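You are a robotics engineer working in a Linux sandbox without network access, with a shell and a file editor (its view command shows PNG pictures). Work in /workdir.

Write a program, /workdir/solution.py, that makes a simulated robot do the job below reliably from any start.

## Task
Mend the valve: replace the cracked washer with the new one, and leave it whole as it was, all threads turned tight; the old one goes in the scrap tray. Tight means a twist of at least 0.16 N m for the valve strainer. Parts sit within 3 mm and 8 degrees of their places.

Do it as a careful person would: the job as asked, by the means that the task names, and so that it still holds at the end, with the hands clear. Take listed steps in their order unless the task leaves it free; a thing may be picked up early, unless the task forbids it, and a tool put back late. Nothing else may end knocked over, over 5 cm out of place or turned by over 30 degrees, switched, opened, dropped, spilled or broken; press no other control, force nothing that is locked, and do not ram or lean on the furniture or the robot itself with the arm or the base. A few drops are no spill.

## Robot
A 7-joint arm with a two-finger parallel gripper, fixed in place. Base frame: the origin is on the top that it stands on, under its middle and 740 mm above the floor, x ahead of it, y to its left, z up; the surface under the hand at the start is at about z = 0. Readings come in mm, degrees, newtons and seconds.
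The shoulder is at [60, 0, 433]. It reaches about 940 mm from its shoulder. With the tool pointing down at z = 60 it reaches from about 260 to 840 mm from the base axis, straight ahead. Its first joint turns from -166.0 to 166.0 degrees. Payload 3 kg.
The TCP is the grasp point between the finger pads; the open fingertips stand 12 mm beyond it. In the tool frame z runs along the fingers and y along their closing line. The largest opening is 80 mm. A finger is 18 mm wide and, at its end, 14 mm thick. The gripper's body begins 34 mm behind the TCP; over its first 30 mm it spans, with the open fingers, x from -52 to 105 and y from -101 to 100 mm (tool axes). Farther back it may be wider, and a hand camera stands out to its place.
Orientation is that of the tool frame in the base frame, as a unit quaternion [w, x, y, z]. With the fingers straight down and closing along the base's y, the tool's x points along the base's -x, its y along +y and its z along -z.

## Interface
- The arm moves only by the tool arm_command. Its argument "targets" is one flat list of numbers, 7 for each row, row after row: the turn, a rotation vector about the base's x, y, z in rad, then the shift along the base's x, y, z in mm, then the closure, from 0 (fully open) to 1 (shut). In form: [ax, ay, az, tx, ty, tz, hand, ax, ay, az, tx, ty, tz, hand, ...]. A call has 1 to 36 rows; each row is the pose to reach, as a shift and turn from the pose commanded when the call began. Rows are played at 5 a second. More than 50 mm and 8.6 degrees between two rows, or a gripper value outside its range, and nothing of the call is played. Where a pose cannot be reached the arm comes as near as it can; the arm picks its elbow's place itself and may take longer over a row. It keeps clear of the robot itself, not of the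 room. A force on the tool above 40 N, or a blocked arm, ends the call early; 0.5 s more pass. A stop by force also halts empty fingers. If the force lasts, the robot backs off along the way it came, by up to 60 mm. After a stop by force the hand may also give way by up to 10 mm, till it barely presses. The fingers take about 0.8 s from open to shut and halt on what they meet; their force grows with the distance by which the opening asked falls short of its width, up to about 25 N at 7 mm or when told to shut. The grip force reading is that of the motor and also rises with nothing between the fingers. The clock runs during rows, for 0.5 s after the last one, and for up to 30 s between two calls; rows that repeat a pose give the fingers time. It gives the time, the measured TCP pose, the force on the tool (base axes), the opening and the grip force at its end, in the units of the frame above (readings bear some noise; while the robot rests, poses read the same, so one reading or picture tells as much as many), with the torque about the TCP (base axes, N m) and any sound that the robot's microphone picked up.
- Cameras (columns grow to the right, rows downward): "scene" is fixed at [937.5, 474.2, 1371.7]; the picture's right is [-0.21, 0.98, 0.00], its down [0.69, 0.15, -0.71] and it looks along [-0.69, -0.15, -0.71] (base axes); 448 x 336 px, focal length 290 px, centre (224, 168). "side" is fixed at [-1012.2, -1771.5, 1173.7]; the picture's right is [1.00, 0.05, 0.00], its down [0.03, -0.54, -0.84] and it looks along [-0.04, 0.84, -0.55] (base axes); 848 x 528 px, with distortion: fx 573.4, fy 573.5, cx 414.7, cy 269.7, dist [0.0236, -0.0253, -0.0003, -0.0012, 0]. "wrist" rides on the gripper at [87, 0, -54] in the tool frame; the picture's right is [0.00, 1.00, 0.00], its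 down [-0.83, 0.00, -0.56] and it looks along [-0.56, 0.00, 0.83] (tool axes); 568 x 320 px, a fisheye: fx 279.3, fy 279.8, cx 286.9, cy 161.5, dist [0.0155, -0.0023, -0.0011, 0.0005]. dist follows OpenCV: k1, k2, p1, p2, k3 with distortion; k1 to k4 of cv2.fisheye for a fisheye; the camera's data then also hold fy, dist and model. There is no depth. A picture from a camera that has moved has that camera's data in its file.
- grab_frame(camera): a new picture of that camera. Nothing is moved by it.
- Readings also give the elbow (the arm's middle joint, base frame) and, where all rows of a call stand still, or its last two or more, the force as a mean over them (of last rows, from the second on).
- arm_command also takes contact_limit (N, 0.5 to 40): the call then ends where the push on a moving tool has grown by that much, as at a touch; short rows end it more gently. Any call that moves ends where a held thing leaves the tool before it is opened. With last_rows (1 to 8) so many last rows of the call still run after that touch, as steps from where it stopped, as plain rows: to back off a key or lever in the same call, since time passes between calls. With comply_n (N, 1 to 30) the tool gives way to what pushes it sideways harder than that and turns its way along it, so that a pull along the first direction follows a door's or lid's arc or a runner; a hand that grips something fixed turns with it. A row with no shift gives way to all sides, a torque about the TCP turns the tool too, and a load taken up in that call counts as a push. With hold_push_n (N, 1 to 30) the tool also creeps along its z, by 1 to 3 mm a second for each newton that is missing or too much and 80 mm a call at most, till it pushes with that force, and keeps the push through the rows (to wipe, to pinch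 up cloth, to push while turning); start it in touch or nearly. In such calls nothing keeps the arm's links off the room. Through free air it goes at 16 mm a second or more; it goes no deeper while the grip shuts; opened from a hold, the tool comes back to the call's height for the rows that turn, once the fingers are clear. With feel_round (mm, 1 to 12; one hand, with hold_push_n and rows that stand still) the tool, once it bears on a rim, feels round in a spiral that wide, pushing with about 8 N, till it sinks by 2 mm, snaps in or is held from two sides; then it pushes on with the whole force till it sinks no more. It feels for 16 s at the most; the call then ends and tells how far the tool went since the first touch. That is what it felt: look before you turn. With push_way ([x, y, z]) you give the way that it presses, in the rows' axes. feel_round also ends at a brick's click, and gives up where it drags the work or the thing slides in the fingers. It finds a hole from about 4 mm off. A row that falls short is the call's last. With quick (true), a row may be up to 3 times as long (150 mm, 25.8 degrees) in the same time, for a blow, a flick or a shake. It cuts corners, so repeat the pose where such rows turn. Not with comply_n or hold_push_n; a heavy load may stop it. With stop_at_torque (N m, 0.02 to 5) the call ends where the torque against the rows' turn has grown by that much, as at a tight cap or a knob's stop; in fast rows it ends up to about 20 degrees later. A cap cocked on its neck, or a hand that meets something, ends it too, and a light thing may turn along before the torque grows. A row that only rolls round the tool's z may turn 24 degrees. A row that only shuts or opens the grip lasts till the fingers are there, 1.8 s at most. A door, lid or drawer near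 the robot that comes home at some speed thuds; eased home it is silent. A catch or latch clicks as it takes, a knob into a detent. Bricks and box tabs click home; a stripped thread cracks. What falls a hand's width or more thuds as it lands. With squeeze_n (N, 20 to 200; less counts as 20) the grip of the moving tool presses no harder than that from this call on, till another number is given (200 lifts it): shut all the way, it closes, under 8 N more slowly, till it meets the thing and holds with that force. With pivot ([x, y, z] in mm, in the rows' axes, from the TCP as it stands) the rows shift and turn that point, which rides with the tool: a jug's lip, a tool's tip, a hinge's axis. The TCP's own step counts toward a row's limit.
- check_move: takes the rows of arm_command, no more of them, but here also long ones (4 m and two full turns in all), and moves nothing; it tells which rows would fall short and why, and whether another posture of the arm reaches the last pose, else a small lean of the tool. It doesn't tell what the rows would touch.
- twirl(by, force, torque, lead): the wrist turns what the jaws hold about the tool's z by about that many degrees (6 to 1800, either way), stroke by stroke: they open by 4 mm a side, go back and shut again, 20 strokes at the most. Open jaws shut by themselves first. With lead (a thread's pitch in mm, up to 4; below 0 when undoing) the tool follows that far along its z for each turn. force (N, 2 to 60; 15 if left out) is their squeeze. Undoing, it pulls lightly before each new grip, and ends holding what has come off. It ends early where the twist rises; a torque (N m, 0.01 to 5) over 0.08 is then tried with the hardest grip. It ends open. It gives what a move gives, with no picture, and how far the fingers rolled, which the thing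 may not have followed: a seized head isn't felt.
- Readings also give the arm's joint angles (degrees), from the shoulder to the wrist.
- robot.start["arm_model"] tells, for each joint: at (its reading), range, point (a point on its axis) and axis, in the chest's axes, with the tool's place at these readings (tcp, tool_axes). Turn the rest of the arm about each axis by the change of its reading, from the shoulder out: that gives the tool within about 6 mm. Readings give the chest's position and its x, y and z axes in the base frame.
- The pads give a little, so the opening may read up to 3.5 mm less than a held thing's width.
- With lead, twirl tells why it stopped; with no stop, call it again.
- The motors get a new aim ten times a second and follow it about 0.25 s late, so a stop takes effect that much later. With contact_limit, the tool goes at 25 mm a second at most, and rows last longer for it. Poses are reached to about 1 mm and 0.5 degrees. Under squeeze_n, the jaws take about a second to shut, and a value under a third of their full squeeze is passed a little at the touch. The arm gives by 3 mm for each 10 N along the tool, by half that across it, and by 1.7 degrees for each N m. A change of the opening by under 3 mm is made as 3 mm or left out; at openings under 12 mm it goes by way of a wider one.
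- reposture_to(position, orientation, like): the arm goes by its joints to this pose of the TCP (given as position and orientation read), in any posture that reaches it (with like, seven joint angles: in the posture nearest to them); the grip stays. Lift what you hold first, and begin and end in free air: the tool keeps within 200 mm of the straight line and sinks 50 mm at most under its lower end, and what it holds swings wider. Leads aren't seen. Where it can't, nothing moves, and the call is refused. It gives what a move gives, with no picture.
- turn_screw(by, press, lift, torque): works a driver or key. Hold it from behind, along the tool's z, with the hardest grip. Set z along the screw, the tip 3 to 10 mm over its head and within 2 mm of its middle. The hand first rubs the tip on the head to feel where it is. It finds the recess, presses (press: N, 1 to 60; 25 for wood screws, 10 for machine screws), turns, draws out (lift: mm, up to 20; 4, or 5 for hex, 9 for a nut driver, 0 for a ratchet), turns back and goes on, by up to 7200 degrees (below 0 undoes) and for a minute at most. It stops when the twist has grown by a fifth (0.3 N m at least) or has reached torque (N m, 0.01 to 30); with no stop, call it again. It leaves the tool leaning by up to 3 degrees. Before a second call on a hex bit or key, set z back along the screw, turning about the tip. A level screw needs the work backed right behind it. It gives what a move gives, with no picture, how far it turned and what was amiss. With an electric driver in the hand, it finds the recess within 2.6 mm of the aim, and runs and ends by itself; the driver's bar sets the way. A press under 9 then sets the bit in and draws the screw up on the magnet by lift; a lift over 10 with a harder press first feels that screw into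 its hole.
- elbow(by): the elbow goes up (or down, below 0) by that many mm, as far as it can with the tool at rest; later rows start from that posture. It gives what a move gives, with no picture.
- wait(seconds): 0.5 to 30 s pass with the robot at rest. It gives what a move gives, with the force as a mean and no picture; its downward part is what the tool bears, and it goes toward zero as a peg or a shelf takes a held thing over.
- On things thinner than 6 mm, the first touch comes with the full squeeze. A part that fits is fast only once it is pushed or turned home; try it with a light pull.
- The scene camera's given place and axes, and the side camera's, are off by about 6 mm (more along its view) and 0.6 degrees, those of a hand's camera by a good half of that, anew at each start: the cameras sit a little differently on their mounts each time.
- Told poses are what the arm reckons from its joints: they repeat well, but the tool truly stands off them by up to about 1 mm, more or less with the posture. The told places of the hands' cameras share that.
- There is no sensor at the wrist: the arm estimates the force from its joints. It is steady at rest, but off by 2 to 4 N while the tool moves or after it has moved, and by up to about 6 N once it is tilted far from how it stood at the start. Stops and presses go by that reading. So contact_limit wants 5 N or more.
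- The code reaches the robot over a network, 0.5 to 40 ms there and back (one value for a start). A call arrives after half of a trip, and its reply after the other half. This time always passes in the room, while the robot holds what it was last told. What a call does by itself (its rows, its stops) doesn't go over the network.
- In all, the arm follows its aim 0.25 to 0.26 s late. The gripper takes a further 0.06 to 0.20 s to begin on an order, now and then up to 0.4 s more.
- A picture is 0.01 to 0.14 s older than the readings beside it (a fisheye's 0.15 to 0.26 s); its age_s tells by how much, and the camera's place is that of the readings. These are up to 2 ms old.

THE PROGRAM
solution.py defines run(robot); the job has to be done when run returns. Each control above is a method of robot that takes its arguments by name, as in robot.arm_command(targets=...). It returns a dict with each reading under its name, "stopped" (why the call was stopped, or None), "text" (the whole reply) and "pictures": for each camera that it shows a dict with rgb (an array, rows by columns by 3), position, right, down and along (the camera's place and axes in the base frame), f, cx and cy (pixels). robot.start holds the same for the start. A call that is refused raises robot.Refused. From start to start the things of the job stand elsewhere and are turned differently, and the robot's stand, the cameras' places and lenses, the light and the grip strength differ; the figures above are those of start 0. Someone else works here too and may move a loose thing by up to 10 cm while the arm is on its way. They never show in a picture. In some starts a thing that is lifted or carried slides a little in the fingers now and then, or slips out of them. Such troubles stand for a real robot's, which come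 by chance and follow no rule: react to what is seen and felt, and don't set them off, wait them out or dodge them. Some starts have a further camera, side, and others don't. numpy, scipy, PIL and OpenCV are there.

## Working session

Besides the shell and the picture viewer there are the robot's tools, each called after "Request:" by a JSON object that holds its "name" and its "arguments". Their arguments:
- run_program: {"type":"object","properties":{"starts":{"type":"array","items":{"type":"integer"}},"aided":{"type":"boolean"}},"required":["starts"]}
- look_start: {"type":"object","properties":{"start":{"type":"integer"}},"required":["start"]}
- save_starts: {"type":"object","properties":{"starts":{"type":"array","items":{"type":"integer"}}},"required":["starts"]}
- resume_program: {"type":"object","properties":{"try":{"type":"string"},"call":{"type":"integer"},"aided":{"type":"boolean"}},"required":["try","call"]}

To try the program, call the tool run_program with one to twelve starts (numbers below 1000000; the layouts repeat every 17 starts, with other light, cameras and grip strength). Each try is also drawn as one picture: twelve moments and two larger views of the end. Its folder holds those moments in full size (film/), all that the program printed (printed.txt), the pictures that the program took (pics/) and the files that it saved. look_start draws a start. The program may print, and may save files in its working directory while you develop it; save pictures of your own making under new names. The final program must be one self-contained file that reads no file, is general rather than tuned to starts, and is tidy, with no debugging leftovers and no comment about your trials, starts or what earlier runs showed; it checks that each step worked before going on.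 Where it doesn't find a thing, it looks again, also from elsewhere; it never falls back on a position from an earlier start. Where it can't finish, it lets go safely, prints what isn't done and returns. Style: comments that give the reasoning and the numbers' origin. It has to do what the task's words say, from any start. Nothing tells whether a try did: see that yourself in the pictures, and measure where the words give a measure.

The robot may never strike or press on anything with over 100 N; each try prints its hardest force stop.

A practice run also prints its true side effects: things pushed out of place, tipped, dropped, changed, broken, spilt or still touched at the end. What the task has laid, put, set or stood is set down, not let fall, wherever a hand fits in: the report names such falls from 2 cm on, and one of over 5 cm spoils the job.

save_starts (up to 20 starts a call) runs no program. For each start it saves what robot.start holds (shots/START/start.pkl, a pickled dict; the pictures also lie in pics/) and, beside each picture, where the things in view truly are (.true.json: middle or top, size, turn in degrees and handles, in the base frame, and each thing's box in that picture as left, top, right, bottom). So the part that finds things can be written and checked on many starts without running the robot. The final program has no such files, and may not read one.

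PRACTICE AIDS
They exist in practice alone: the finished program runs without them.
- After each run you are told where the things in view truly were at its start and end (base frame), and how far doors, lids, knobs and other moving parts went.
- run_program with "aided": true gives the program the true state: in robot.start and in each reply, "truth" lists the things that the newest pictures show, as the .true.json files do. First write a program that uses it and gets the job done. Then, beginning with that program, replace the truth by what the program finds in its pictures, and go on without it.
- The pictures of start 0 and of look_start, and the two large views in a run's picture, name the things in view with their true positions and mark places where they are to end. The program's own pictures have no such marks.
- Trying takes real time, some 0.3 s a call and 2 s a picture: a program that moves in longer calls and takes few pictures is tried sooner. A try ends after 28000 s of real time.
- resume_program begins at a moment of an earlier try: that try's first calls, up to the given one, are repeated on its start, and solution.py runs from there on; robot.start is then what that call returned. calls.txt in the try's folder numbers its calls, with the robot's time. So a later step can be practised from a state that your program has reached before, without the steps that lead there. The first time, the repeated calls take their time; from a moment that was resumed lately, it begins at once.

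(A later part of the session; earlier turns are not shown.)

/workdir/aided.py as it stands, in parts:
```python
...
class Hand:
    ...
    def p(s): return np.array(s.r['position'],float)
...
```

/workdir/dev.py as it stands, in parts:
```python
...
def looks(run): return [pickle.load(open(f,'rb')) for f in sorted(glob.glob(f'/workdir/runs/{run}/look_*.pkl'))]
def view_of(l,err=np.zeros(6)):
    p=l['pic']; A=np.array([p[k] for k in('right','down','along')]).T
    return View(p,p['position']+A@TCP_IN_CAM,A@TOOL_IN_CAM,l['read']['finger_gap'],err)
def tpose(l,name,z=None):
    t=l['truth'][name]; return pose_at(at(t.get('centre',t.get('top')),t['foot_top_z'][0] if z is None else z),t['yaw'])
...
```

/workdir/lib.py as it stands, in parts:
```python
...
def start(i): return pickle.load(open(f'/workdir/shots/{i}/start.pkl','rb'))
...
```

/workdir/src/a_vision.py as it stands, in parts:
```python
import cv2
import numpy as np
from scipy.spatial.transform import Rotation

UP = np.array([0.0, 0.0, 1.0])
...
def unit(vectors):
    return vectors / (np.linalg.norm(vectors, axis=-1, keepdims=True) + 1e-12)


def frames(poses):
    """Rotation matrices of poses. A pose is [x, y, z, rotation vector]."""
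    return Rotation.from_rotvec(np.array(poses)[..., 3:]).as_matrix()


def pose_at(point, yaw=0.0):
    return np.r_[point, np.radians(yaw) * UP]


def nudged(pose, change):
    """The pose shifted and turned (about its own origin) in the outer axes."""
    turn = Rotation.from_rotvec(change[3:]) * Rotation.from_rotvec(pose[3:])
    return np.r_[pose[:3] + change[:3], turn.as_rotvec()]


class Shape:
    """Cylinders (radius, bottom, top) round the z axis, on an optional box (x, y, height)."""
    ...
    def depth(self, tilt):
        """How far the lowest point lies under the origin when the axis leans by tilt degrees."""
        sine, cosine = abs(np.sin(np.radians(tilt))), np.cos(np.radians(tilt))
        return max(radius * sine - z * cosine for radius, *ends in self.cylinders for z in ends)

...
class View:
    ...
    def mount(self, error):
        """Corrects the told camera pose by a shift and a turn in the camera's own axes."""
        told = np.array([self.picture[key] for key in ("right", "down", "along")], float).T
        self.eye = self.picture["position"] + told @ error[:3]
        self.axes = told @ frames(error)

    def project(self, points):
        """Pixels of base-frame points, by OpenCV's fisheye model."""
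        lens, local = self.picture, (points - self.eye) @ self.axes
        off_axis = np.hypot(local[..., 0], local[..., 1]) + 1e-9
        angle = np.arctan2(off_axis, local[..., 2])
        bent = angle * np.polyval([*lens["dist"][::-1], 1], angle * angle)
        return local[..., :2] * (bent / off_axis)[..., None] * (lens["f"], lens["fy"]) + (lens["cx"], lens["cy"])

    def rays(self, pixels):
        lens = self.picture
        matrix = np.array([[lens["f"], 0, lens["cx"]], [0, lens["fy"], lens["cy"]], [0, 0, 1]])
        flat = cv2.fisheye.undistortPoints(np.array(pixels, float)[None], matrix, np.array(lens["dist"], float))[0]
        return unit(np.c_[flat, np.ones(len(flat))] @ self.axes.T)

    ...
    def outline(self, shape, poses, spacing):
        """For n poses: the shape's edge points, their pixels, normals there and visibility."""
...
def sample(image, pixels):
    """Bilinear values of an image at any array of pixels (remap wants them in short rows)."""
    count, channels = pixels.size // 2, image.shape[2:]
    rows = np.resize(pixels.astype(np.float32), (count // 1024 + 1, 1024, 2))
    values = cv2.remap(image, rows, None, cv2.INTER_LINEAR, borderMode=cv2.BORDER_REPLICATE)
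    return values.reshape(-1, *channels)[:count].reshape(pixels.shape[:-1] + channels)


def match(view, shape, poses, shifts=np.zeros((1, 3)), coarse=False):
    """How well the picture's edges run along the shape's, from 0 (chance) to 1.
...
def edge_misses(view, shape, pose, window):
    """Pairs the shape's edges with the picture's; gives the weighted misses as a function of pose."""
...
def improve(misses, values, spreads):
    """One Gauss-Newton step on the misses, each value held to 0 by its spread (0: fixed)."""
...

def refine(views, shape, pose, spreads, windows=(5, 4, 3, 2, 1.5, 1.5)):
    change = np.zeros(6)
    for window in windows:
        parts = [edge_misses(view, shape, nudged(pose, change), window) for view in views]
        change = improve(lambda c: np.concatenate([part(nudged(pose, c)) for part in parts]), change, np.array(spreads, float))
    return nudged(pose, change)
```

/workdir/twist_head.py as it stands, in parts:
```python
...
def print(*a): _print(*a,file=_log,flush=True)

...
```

View /workdir/v/m.png

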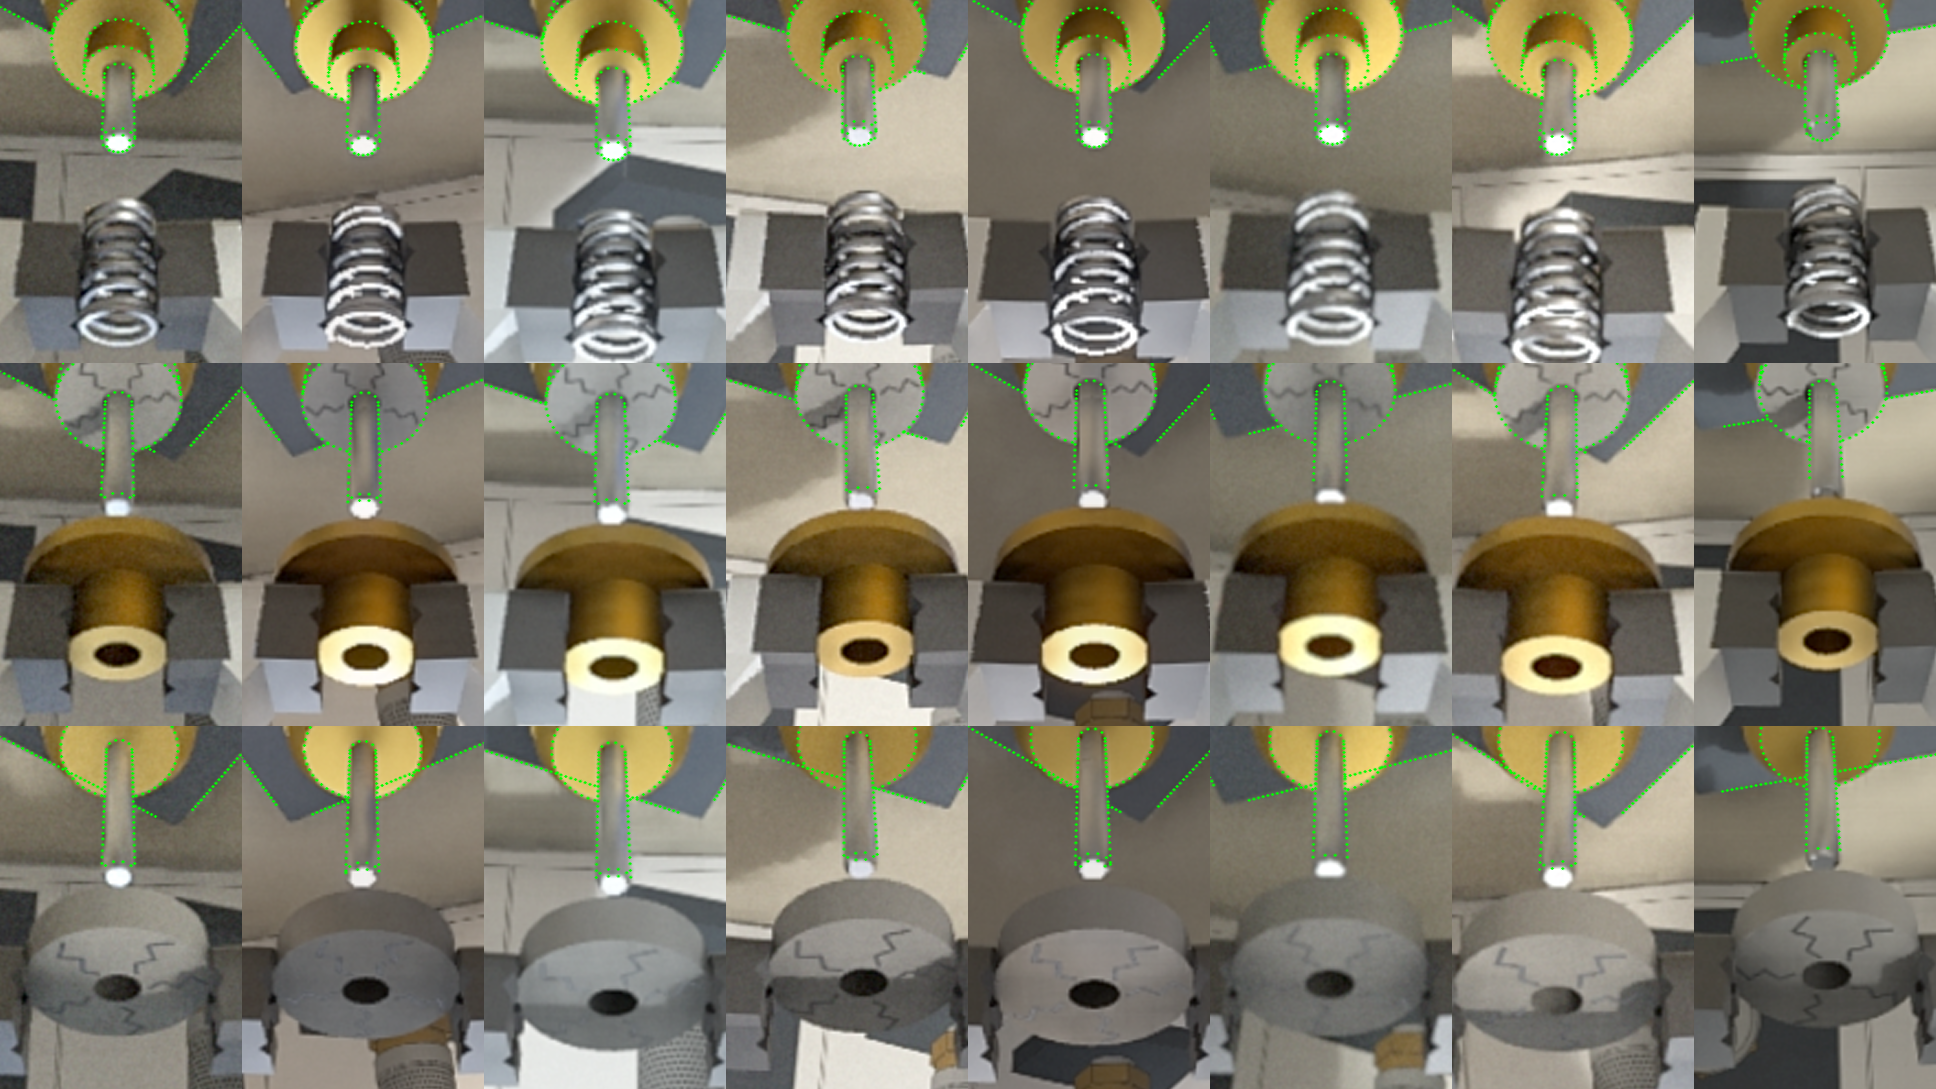

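```bash
cd /workdir
python - <<'E'
import pickle,json,glob,numpy as np
for k in range(17):
    s=pickle.load(open(f'/workdir/shots/{k}/start.pkl','rb')); T={}
    for f in glob.glob(f'/workdir/shots/{k}/**/*.true.json',recursive=True):
        j=json.load(open(f)); j=j if isinstance(j,list) else j.get('things',j.get('truth'))
        for t in j: T[t['name']]=t
    def pol(p): return f"{np.hypot(p[0]-60,p[1]):.0f}@{np.degrees(np.arctan2(p[1],p[0]-60)):.0f}"
    print(k,s['chest position'],np.round(s['arm_model']['point'][1]),'tcp',pol(s['position']),*[n[-5:]+' '+pol(T[n]['centre'])+f" z{T[n]['foot_top_z'][0]:.0f}" for n in('foot valve','valve parts dish','scrap tray') if n in T], T.get('valve strainer',{}).get('size'))
E
grep -h -i -A4 "check_move\|check " runs/00*/printed.txt | head -20 | cut -c1-400; grep -h -B3 -A3 "LOOK.*seated valve strainer" runs/010_start[046]/log.txt | grep "^move" | cut -c1-300
```

```text
0 [-0.0, -0.1, 432.7] [60.  0.  0.] tcp 518@94 valve 505@77 z0  dish 372@92 z0  tray 667@70 z0 [52.0, 52.0, 73.0]
1 [0.2, -0.0, 433.1] [60.  0.  0.] tcp 428@17 valve 385@-13 z0  dish 206@-2 z0 [52.0, 52.0, 73.0]
2 [0.0, 0.1, 433.3] [60.  0.  0.] tcp 506@37 valve 516@69 z0 [52.0, 52.0, 73.0]
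3 [0.1, 0.1, 432.9] [60.  0.  0.] tcp 469@62 valve 422@22 z0  dish 593@26 z0 [52.0, 52.0, 73.0]
4 [0.0, 0.1, 433.0] [60.  0.  0.] tcp 514@42 valve 458@23 z0  dish 332@45 z0  tray 647@24 z0 [52.0, 52.0, 73.0]
5 [0.0, 0.2, 432.8] [60.  0.  0.] tcp 496@-8 valve 472@27 z0 [52.0, 52.0, 73.0]
6 [0.1, -0.0, 433.0] [60.  0.  0.] tcp 426@-28 valve 474@-22 z0  dish 314@-8 z0  tray 612@-29 z0 [52.0, 52.0, 73.0]
7 [0.0, -0.1, 433.0] [60.  0.  0.] tcp 439@-100 valve 457@-76 z0  tray 614@-78 z0 [52.0, 52.0, 73.0]
8 [0.0, -0.0, 433.1] [60.  0.  0.] tcp 505@27 valve 434@30 z0  dish 617@36 z0  tray 306@18 z0 [52.0, 52.0, 73.0]
9 [-0.0, -0.0, 433.1] [60.  0.  0.] tcp 449@64 valve 390@24 z0  dish 281@47 z0 [52.0, 52.0, 73.0]
10 [0.1, 0.1, 433.0] [60.  0.  0.] tcp 489@72 valve 526@70 z0  dish 671@80 z0  tray 356@65 z0 [52.0, 52.0, 73.0]
11 [0.1, -0.0, 432.8] [60.  0.  0.] tcp 358@116 valve 457@74 z0  tray 324@57 z0 [52.0, 52.0, 73.0]
12 [-0.0, -0.0, 432.9] [60.  0.  0.] tcp 385@25 valve 501@73 z0 [52.0, 52.0, 73.0]
13 [0.1, 0.0, 433.0] [60.  0.  0.] tcp 406@45 valve 490@34 z0  dish 292@38 z0  tray 630@26 z0 [52.0, 52.0, 73.0]
14 [-0.1, -0.1, 433.0] [60.  0.  0.] tcp 426@-11 valve 427@23 z0  tray 599@21 z0 [52.0, 52.0, 73.0]
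15 [0.1, 0.1, 433.0] [60.  0.  0.] tcp 496@26 valve 442@35 z0  dish 287@48 z0  tray 578@21 z0 [52.0, 52.0, 73.0]
16 [-0.2, 0.1, 433.0] [60.  0.  0.] tcp 474@9 valve 508@35 z0  tray 621@23 z0 [52.0, 52.0, 73.0]
move [176. 492. 186.] 136 t 309.7 p [176.3, 492.4, 185.7] F [0.0, 0.3, 0.0] Tz 0.06 gap 50.2 25.0 j [85.3, 19.0, -7.8, 136.0, 6.0, 25.2, -64.0] 
move [176. 492. 117.] 136 t 315.1 p [176.3, 491.7, 118.8] F [-0.5, 0.7, 0.0] Tz 0.16 gap 50.2 24.5 j [83.9, 29.4, -5.7, 133.6, 9.5, 17.3, -66.6] ["stopped in row 23: the force on the tool changed by as much as was asked; the commanded pose now lies on the row's line, as far along as the tool got"]
move [481. 181. 186.] 95 t 310.5 p [481.5, 181.1, 186.3] F [0.6, 0.8, -0.8] Tz 0.02 gap 51.9 29.1 j [-0.7, 14.8, 21.6, 144.8, -14.6, 22.1, -61.4] 
move [481. 181. 117.] 95 t 315.8 p [481.0, 180.5, 119.1] F [0.4, -0.5, 0.9] Tz 0.07 gap 51.9 28.6 j [6.0, 26.2, 12.8, 141.8, -24.2, 13.8, -54.0] ["stopped in row 23: the force on the tool changed by as much as was asked; the commanded pose now lies on the row's line, as far along as the tool got"]
move [ 499. -180.  186.] 41 t 280.7 p [498.8, -180.5, 185.7] F [-1.1, 0.1, -1.6] Tz 0.14 gap 50.3 23.1 j [1.0, 16.7, -21.2, 141.8, 15.5, 23.4, -75.1] 
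move [ 499. -180.  117.] 41 t 286.1 p [499.2, -179.8, 118.8] F [-0.1, -0.3, 0.5] Tz 0.1 gap 50.3 23.3 j [-5.4, 27.6, -12.9, 138.8, 23.3, 15.3, -81.0] ["stopped in row 23: the force on the tool changed by as much as was asked; the commanded pose now lies on the row's line, as far along as the tool go
```

```bash
cd /workdir && cat > src/b_things.py <<'E'


# ---------------------------------------------------------------------------------------------
# The things. Sizes in mm, measured by fitting these outlines to close-up pictures.

PLATE = (119.4, 99.1, 18.7)
BODY = Shape([(30, 18.7, 46), (26, 46, 57.7), (22, 57.7, 70)])
STEM_TOP = 124.5
WASHER = Shape([(16.5, 0, 9), (4, 0, 0), (4, 9, 9)])
POPPET = Shape([(17.5, 0, 3.9), (8.5, 3.9, 15.9), (4, 0, 0), (4, 15.9, 15.9)])
SPRING = Shape([(6.5, 1, 24), (4.7, 1, 1), (4.7, 24, 24)])
STRAINER = Shape([(25.8, 0, 13.2), (25.2, 13.2, 70.2), (22, 73.2, 73.2), (23, 0, 0)])


@dataclass(eq=False)
class Thing:
    name: str
    shape: Shape
    tint: str
    least_match: float
    floor: float = 0.0  # height of the surface that it offers to a part
    tilts: tuple = (0,)  # angles of its axis to the vertical at which it can rest
    seat: float = 0.0  # height of its foot in the whole valve
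    hold: float = 0.0  # height over its foot at which the pads press ...
    width: float = 0.0  # ... its width there ...
    ledge: float = 0.0  # ... and the height that the fingertips must stay above
    pose: np.ndarray = None  # where it was last seen or left

    @property
    def tilt(self):
        return np.degrees(np.arccos(np.clip(frames(self.pose)[2, 2], -1, 1)))


def valve_shape(stack):
    """What shows of the valve with these parts on it."""
    cylinders = []
    for part in stack:
        if part.shape is STRAINER:
            return Shape([(r, part.seat + low, part.seat + high) for r, low, high in STRAINER.cylinders], PLATE)
        cylinders += [(r, part.seat + low, part.seat + high) for r, low, high in part.shape.cylinders if high > low]
    cylinders = cylinders or [(16, 75.6, 75.6)]
    return Shape(cylinders + [(3.5, 75.6, STEM_TOP - 1), (2.6, STEM_TOP, STEM_TOP)], PLATE)


def square_grid(reach, step):
    steps = step * np.arange(-round(reach / step), round(reach / step) + 1)
    return np.array([(x, y, 0) for x in steps for y in steps])


def tint(view, shape, pose):
    """The colour just inside a shape's outline, by name."""
    _, pixels, _, seen = view.outline(shape, pose[None], shape.size / 24)
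    if not seen.any():
        return "none"
    middle = view.project(shape.middle(pose))
    inside, outside = (np.median(sample(view.smooth, middle + share * (pixels[seen] - middle)), 0) + 3
                       for share in (0.75, 1.25))
    red, green, blue = inside
    if red > 1.6 * green:
        return "red"
    if red > 1.7 * blue:
        return "brass"
    if blue > 1.6 * red:
        return "blue"
    return "dark" if not shape.cylinders and green < 0.7 * outside[1] else "grey"


def candidates(view, shape, tilts, places, cell, count):
    """The best distinct poses of a shape that rests near one of the places, a cell apart."""
    shifts, scores, poses = square_grid(0.4 * cell, 0.2 * cell), [], []
    for tilt in tilts if len(places) else ():
        for yaw in range(0, 180, 8) if shape.box else range(0, 360, 12) if tilt % 180 else (0,):
            turn = Rotation.from_euler("ZY", [yaw, tilt], degrees=True).as_rotvec()
            tried = np.c_[places + (shape.depth(tilt) if tilt else 0) * UP, np.tile(turn, (len(places), 1))]
            score = match(view, shape, tried, shifts, coarse=True)
            tried[:, :3] += shifts[score.argmax(1)]
            scores.extend(score.max(1))
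            poses.extend(tried)
    best = []
    for index in np.argsort(scores)[::-1][:400]:
        top = shape.middle(poses[index])
        if len(best) < count and all(np.linalg.norm(poses[index][:3] - pose[:3]) > shape.size / 6 for pose in best):
            best.append(poses[index])
    return best


def settle(view, shape, pose):
    """The exact pose near a rough one, and its match."""
    pixel = np.linalg.norm(view.eye - pose[:3]) / view.picture["f"]
    shifts = square_grid(4 * pixel, pixel)
    pose = nudged(pose, np.r_[shifts[match(view, shape, pose[None], shifts).argmax()], 0, 0, 0])
    if shape.box:
        pose = refine(view, shape, pose, [3, 3, 1, 0, 0, 0.1], (6, 5, 4, 3, 2, 1.5))
    else:
        pose = refine(view, shape, pose, [2, 2, 0.5, 0.01, 0.01, 0.1], (3, 2, 1.5, 1.5))
    return match(view, shape, pose[None]).item(), pose


def calibrate(views, shape, poses):
    """The camera's mount error and the shape's one pose that suit all the views at once."""
    spreads = np.array([5, 5, 2, 0, 0, 0.1, 3, 3, 4, 0.006, 0.006, 0.006])
    values, first = np.zeros(12), poses[0]

    def misses(values):
        for view in views:
            view.mount(values[6:])
        return 3 * np.concatenate([part(nudged(first, values[:6])) for part in parts])

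    # The plate looks the same after half a turn; all views must count its sides alike.
    poses = [nudged(pose, pose_at(0 * UP, 180 * (frames(pose)[:, 0] @ frames(first)[:, 0] < 0))) for pose in poses]
    for window in (4, 4, 3, 2, 1.5, 1.5):
        parts = [edge_misses(view, shape, pose, window) for view, pose in zip(views, poses)]
        values = improve(misses, improve(misses, values, spreads), spreads)
        misses(values)
        poses = [nudged(first, values[:6])] * len(views)
    return values[6:], poses[0]


def standing_points(first, second):
    """Points above the table, from corners that are tracked between two neighbouring views."""
    grey = [cv2.createCLAHE(2, (4, 4)).apply(view.smooth.mean(-1).astype(np.uint8)) for view in (first, second)]
    corners = cv2.goodFeaturesToTrack(grey[0], 900, 0.01, 5)
    tracked = cv2.calcOpticalFlowPyrLK(grey[0], grey[1], corners, None, winSize=(15, 15), maxLevel=4)[0]
    back = cv2.calcOpticalFlowPyrLK(grey[1], grey[0], tracked, None, winSize=(15, 15), maxLevel=4)[0]
    a, b, base = first.rays(corners[:, 0]), second.rays(tracked[:, 0]), second.eye - first.eye
    across = np.cross(a, b)
    points = first.eye + a * ((np.cross(base, b) * across).sum(1) / ((across ** 2).sum(1) + 1e-12))[:, None]
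    sound = (np.abs(back - corners).max((1, 2)) < 0.5) & (np.abs(unit(across) @ base) < 1)
    points = points[sound & (points[:, 2] > 20) & (points[:, 2] < first.tcp[2] - 80)]
    return points[(cdist(points, points) < 30).sum(1) > 3]
E
sed -i '/top = shape.middle(poses\[index\])/d' src/b_things.py
python - <<'E'
s=open('/workdir/src/a_vision.py').read()
s=s[:s.index('def refine(')]+'''def refine(view, shape, pose, spreads, windows):
    """Fits a pose to the picture's edges, which are sought in ever narrower windows (px)."""
    change = np.zeros(6)
    for window in windows:
        misses = edge_misses(view, shape, nudged(pose, change), window)
        change = improve(lambda tried: misses(nudged(pose, tried)), change, np.array(spreads, float))
    return nudged(pose, change)
'''
s=s.replace("import cv2\nimport numpy as np\n","from dataclasses import dataclass\n\nimport cv2\nimport numpy as np\nfrom scipy.spatial.distance import cdist\n")
open('/workdir/src/a_vision.py','w').write(s)
E
cat > t11.py <<'E'
from dev import *
X=pickle.load(open('errs.pkl','rb'))
st=Thing('s',STRAINER,'grey',.5,seat=57.7); sh=valve_shape([st])
for s in range(8):
    L=looks(f'010_start{s}'); vs=[];ps=[];sc=[]
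    t=time.time()
    for l in L[2:6]:
        v=view_of(l); c=tpose(l,'foot valve')[:3]+[4,-5,0]; cell=12*np.linalg.norm(v.eye-c)/280
        r=max([settle(v,sh,p) for p in candidates(v,sh,(0,),c+square_grid(20,cell),cell,3)],key=lambda a:a[0])
        vs.append(v); ps.append(r[1]); sc.append(r[0])
    e,p=calibrate(vs,sh,ps)
    print(s,f'{time.time()-t:.1f}',np.array(sc),np.array([match(v,sh,p[None]).item() for v in vs]),(e-X[s][6:])[:3],np.degrees(e-X[s][6:])[3:],(p-tpose(l,'foot valve'))[:3])
E
export OMP_NUM_THREADS=1; time python t11.py
```

```text
0 0.5 [0.78 0.75 0.75 0.77] [0.78 0.75 0.74 0.77] [-0.32  0.48  0.03] [ 0.09  0.12 -0.15] [-0.06 -0.1   0.49]
1 0.6 [0.76 0.73 0.68 0.74] [0.76 0.74 0.67 0.74] [-0.16  2.56 -3.01] [ 0.15 -0.    0.13] [-0.05 -0.41  3.84]
2 0.5 [0.79 0.87 0.72 0.75] [0.79 0.87 0.73 0.75] [-0.49  1.15 -1.08] [ 0.09  0.18 -0.12] [ 0.78 -0.09  1.62]
3 0.5 [0.75 0.8  0.7  0.76] [0.75 0.81 0.7  0.77] [-0.04 -0.44  0.9 ] [0.01 0.01 0.01] [-0.08 -0.82 -0.79]
4 0.5 [0.71 0.76 0.71 0.73] [0.72 0.76 0.73 0.74] [-0.18  0.94 -0.72] [0.07 0.07 0.01] [0.11 0.14 1.39]
5 0.5 [0.8  0.78 0.68 0.79] [0.79 0.79 0.68 0.78] [-0.16  0.91 -1.08] [0.01 0.04 0.07] [ 0.17 -0.17  1.62]
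6 0.5 [0.75 0.8  0.72 0.79] [0.76 0.8  0.7  0.79] [-0.35 -2.03  3.63] [ 0.13  0.14 -0.1 ] [-0.29  0.16 -4.44]
7 0.5 [0.81 0.82 0.76 0.74] [0.81 0.82 0.77 0.76] [-0.22 -2.77  4.12] [-0.03  0.08 -0.07] [-0.55  0.62 -4.74]
real	0m4.742s
user	0m4.598s
sys	0m0.132s
```

```bash
cd /workdir && sed -i 's/spreads = np.array(\[5, 5, 2, 0, 0, 0.1, 3/spreads = np.array([5, 5, 0, 0, 0, 0.1, 3/; s/values, first = np.zeros(12), poses\[0\]/values, first = np.zeros(12), poses[0] * [1, 1, 0, 0, 0, 1]/' src/b_things.py; export OMP_NUM_THREADS=1; python t11.py
```

```text
0 0.8 [0.78 0.75 0.75 0.77] [0.78 0.75 0.74 0.77] [-0.33  0.17  0.4 ] [ 0.08  0.12 -0.16] [-0.05 -0.1   0.  ]
1 0.6 [0.76 0.73 0.68 0.74] [0.76 0.74 0.67 0.74] [-0.14  0.01 -0.06] [0.01 0.01 0.11] [-0.1  -0.38  0.  ]
2 0.6 [0.79 0.87 0.72 0.75] [0.78 0.87 0.73 0.75] [-0.46  0.1   0.16] [ 0.04  0.17 -0.13] [ 0.77 -0.09  0.  ]
3 0.6 [0.75 0.8  0.7  0.76] [0.75 0.81 0.7  0.77] [-0.04  0.07  0.28] [0.04 0.01 0.01] [-0.08 -0.83  0.  ]
4 0.6 [0.71 0.76 0.71 0.73] [0.72 0.76 0.73 0.74] [-0.19  0.05  0.37] [0.03 0.07 0.02] [0.13 0.13 0.  ]
5 0.6 [0.8  0.78 0.68 0.79] [0.8  0.79 0.68 0.78] [-0.15 -0.14  0.16] [-0.03  0.04  0.07] [ 0.17 -0.18  0.  ]
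6 0.5 [0.75 0.8  0.72 0.79] [0.76 0.79 0.71 0.79] [-0.39  0.93  0.28] [ 0.29  0.17 -0.07] [-0.3   0.25  0.  ]
7 0.5 [0.81 0.82 0.76 0.74] [0.8  0.81 0.77 0.76] [-0.24  0.22  0.42] [ 0.1   0.08 -0.07] [-0.53  0.61  0.  ]
```

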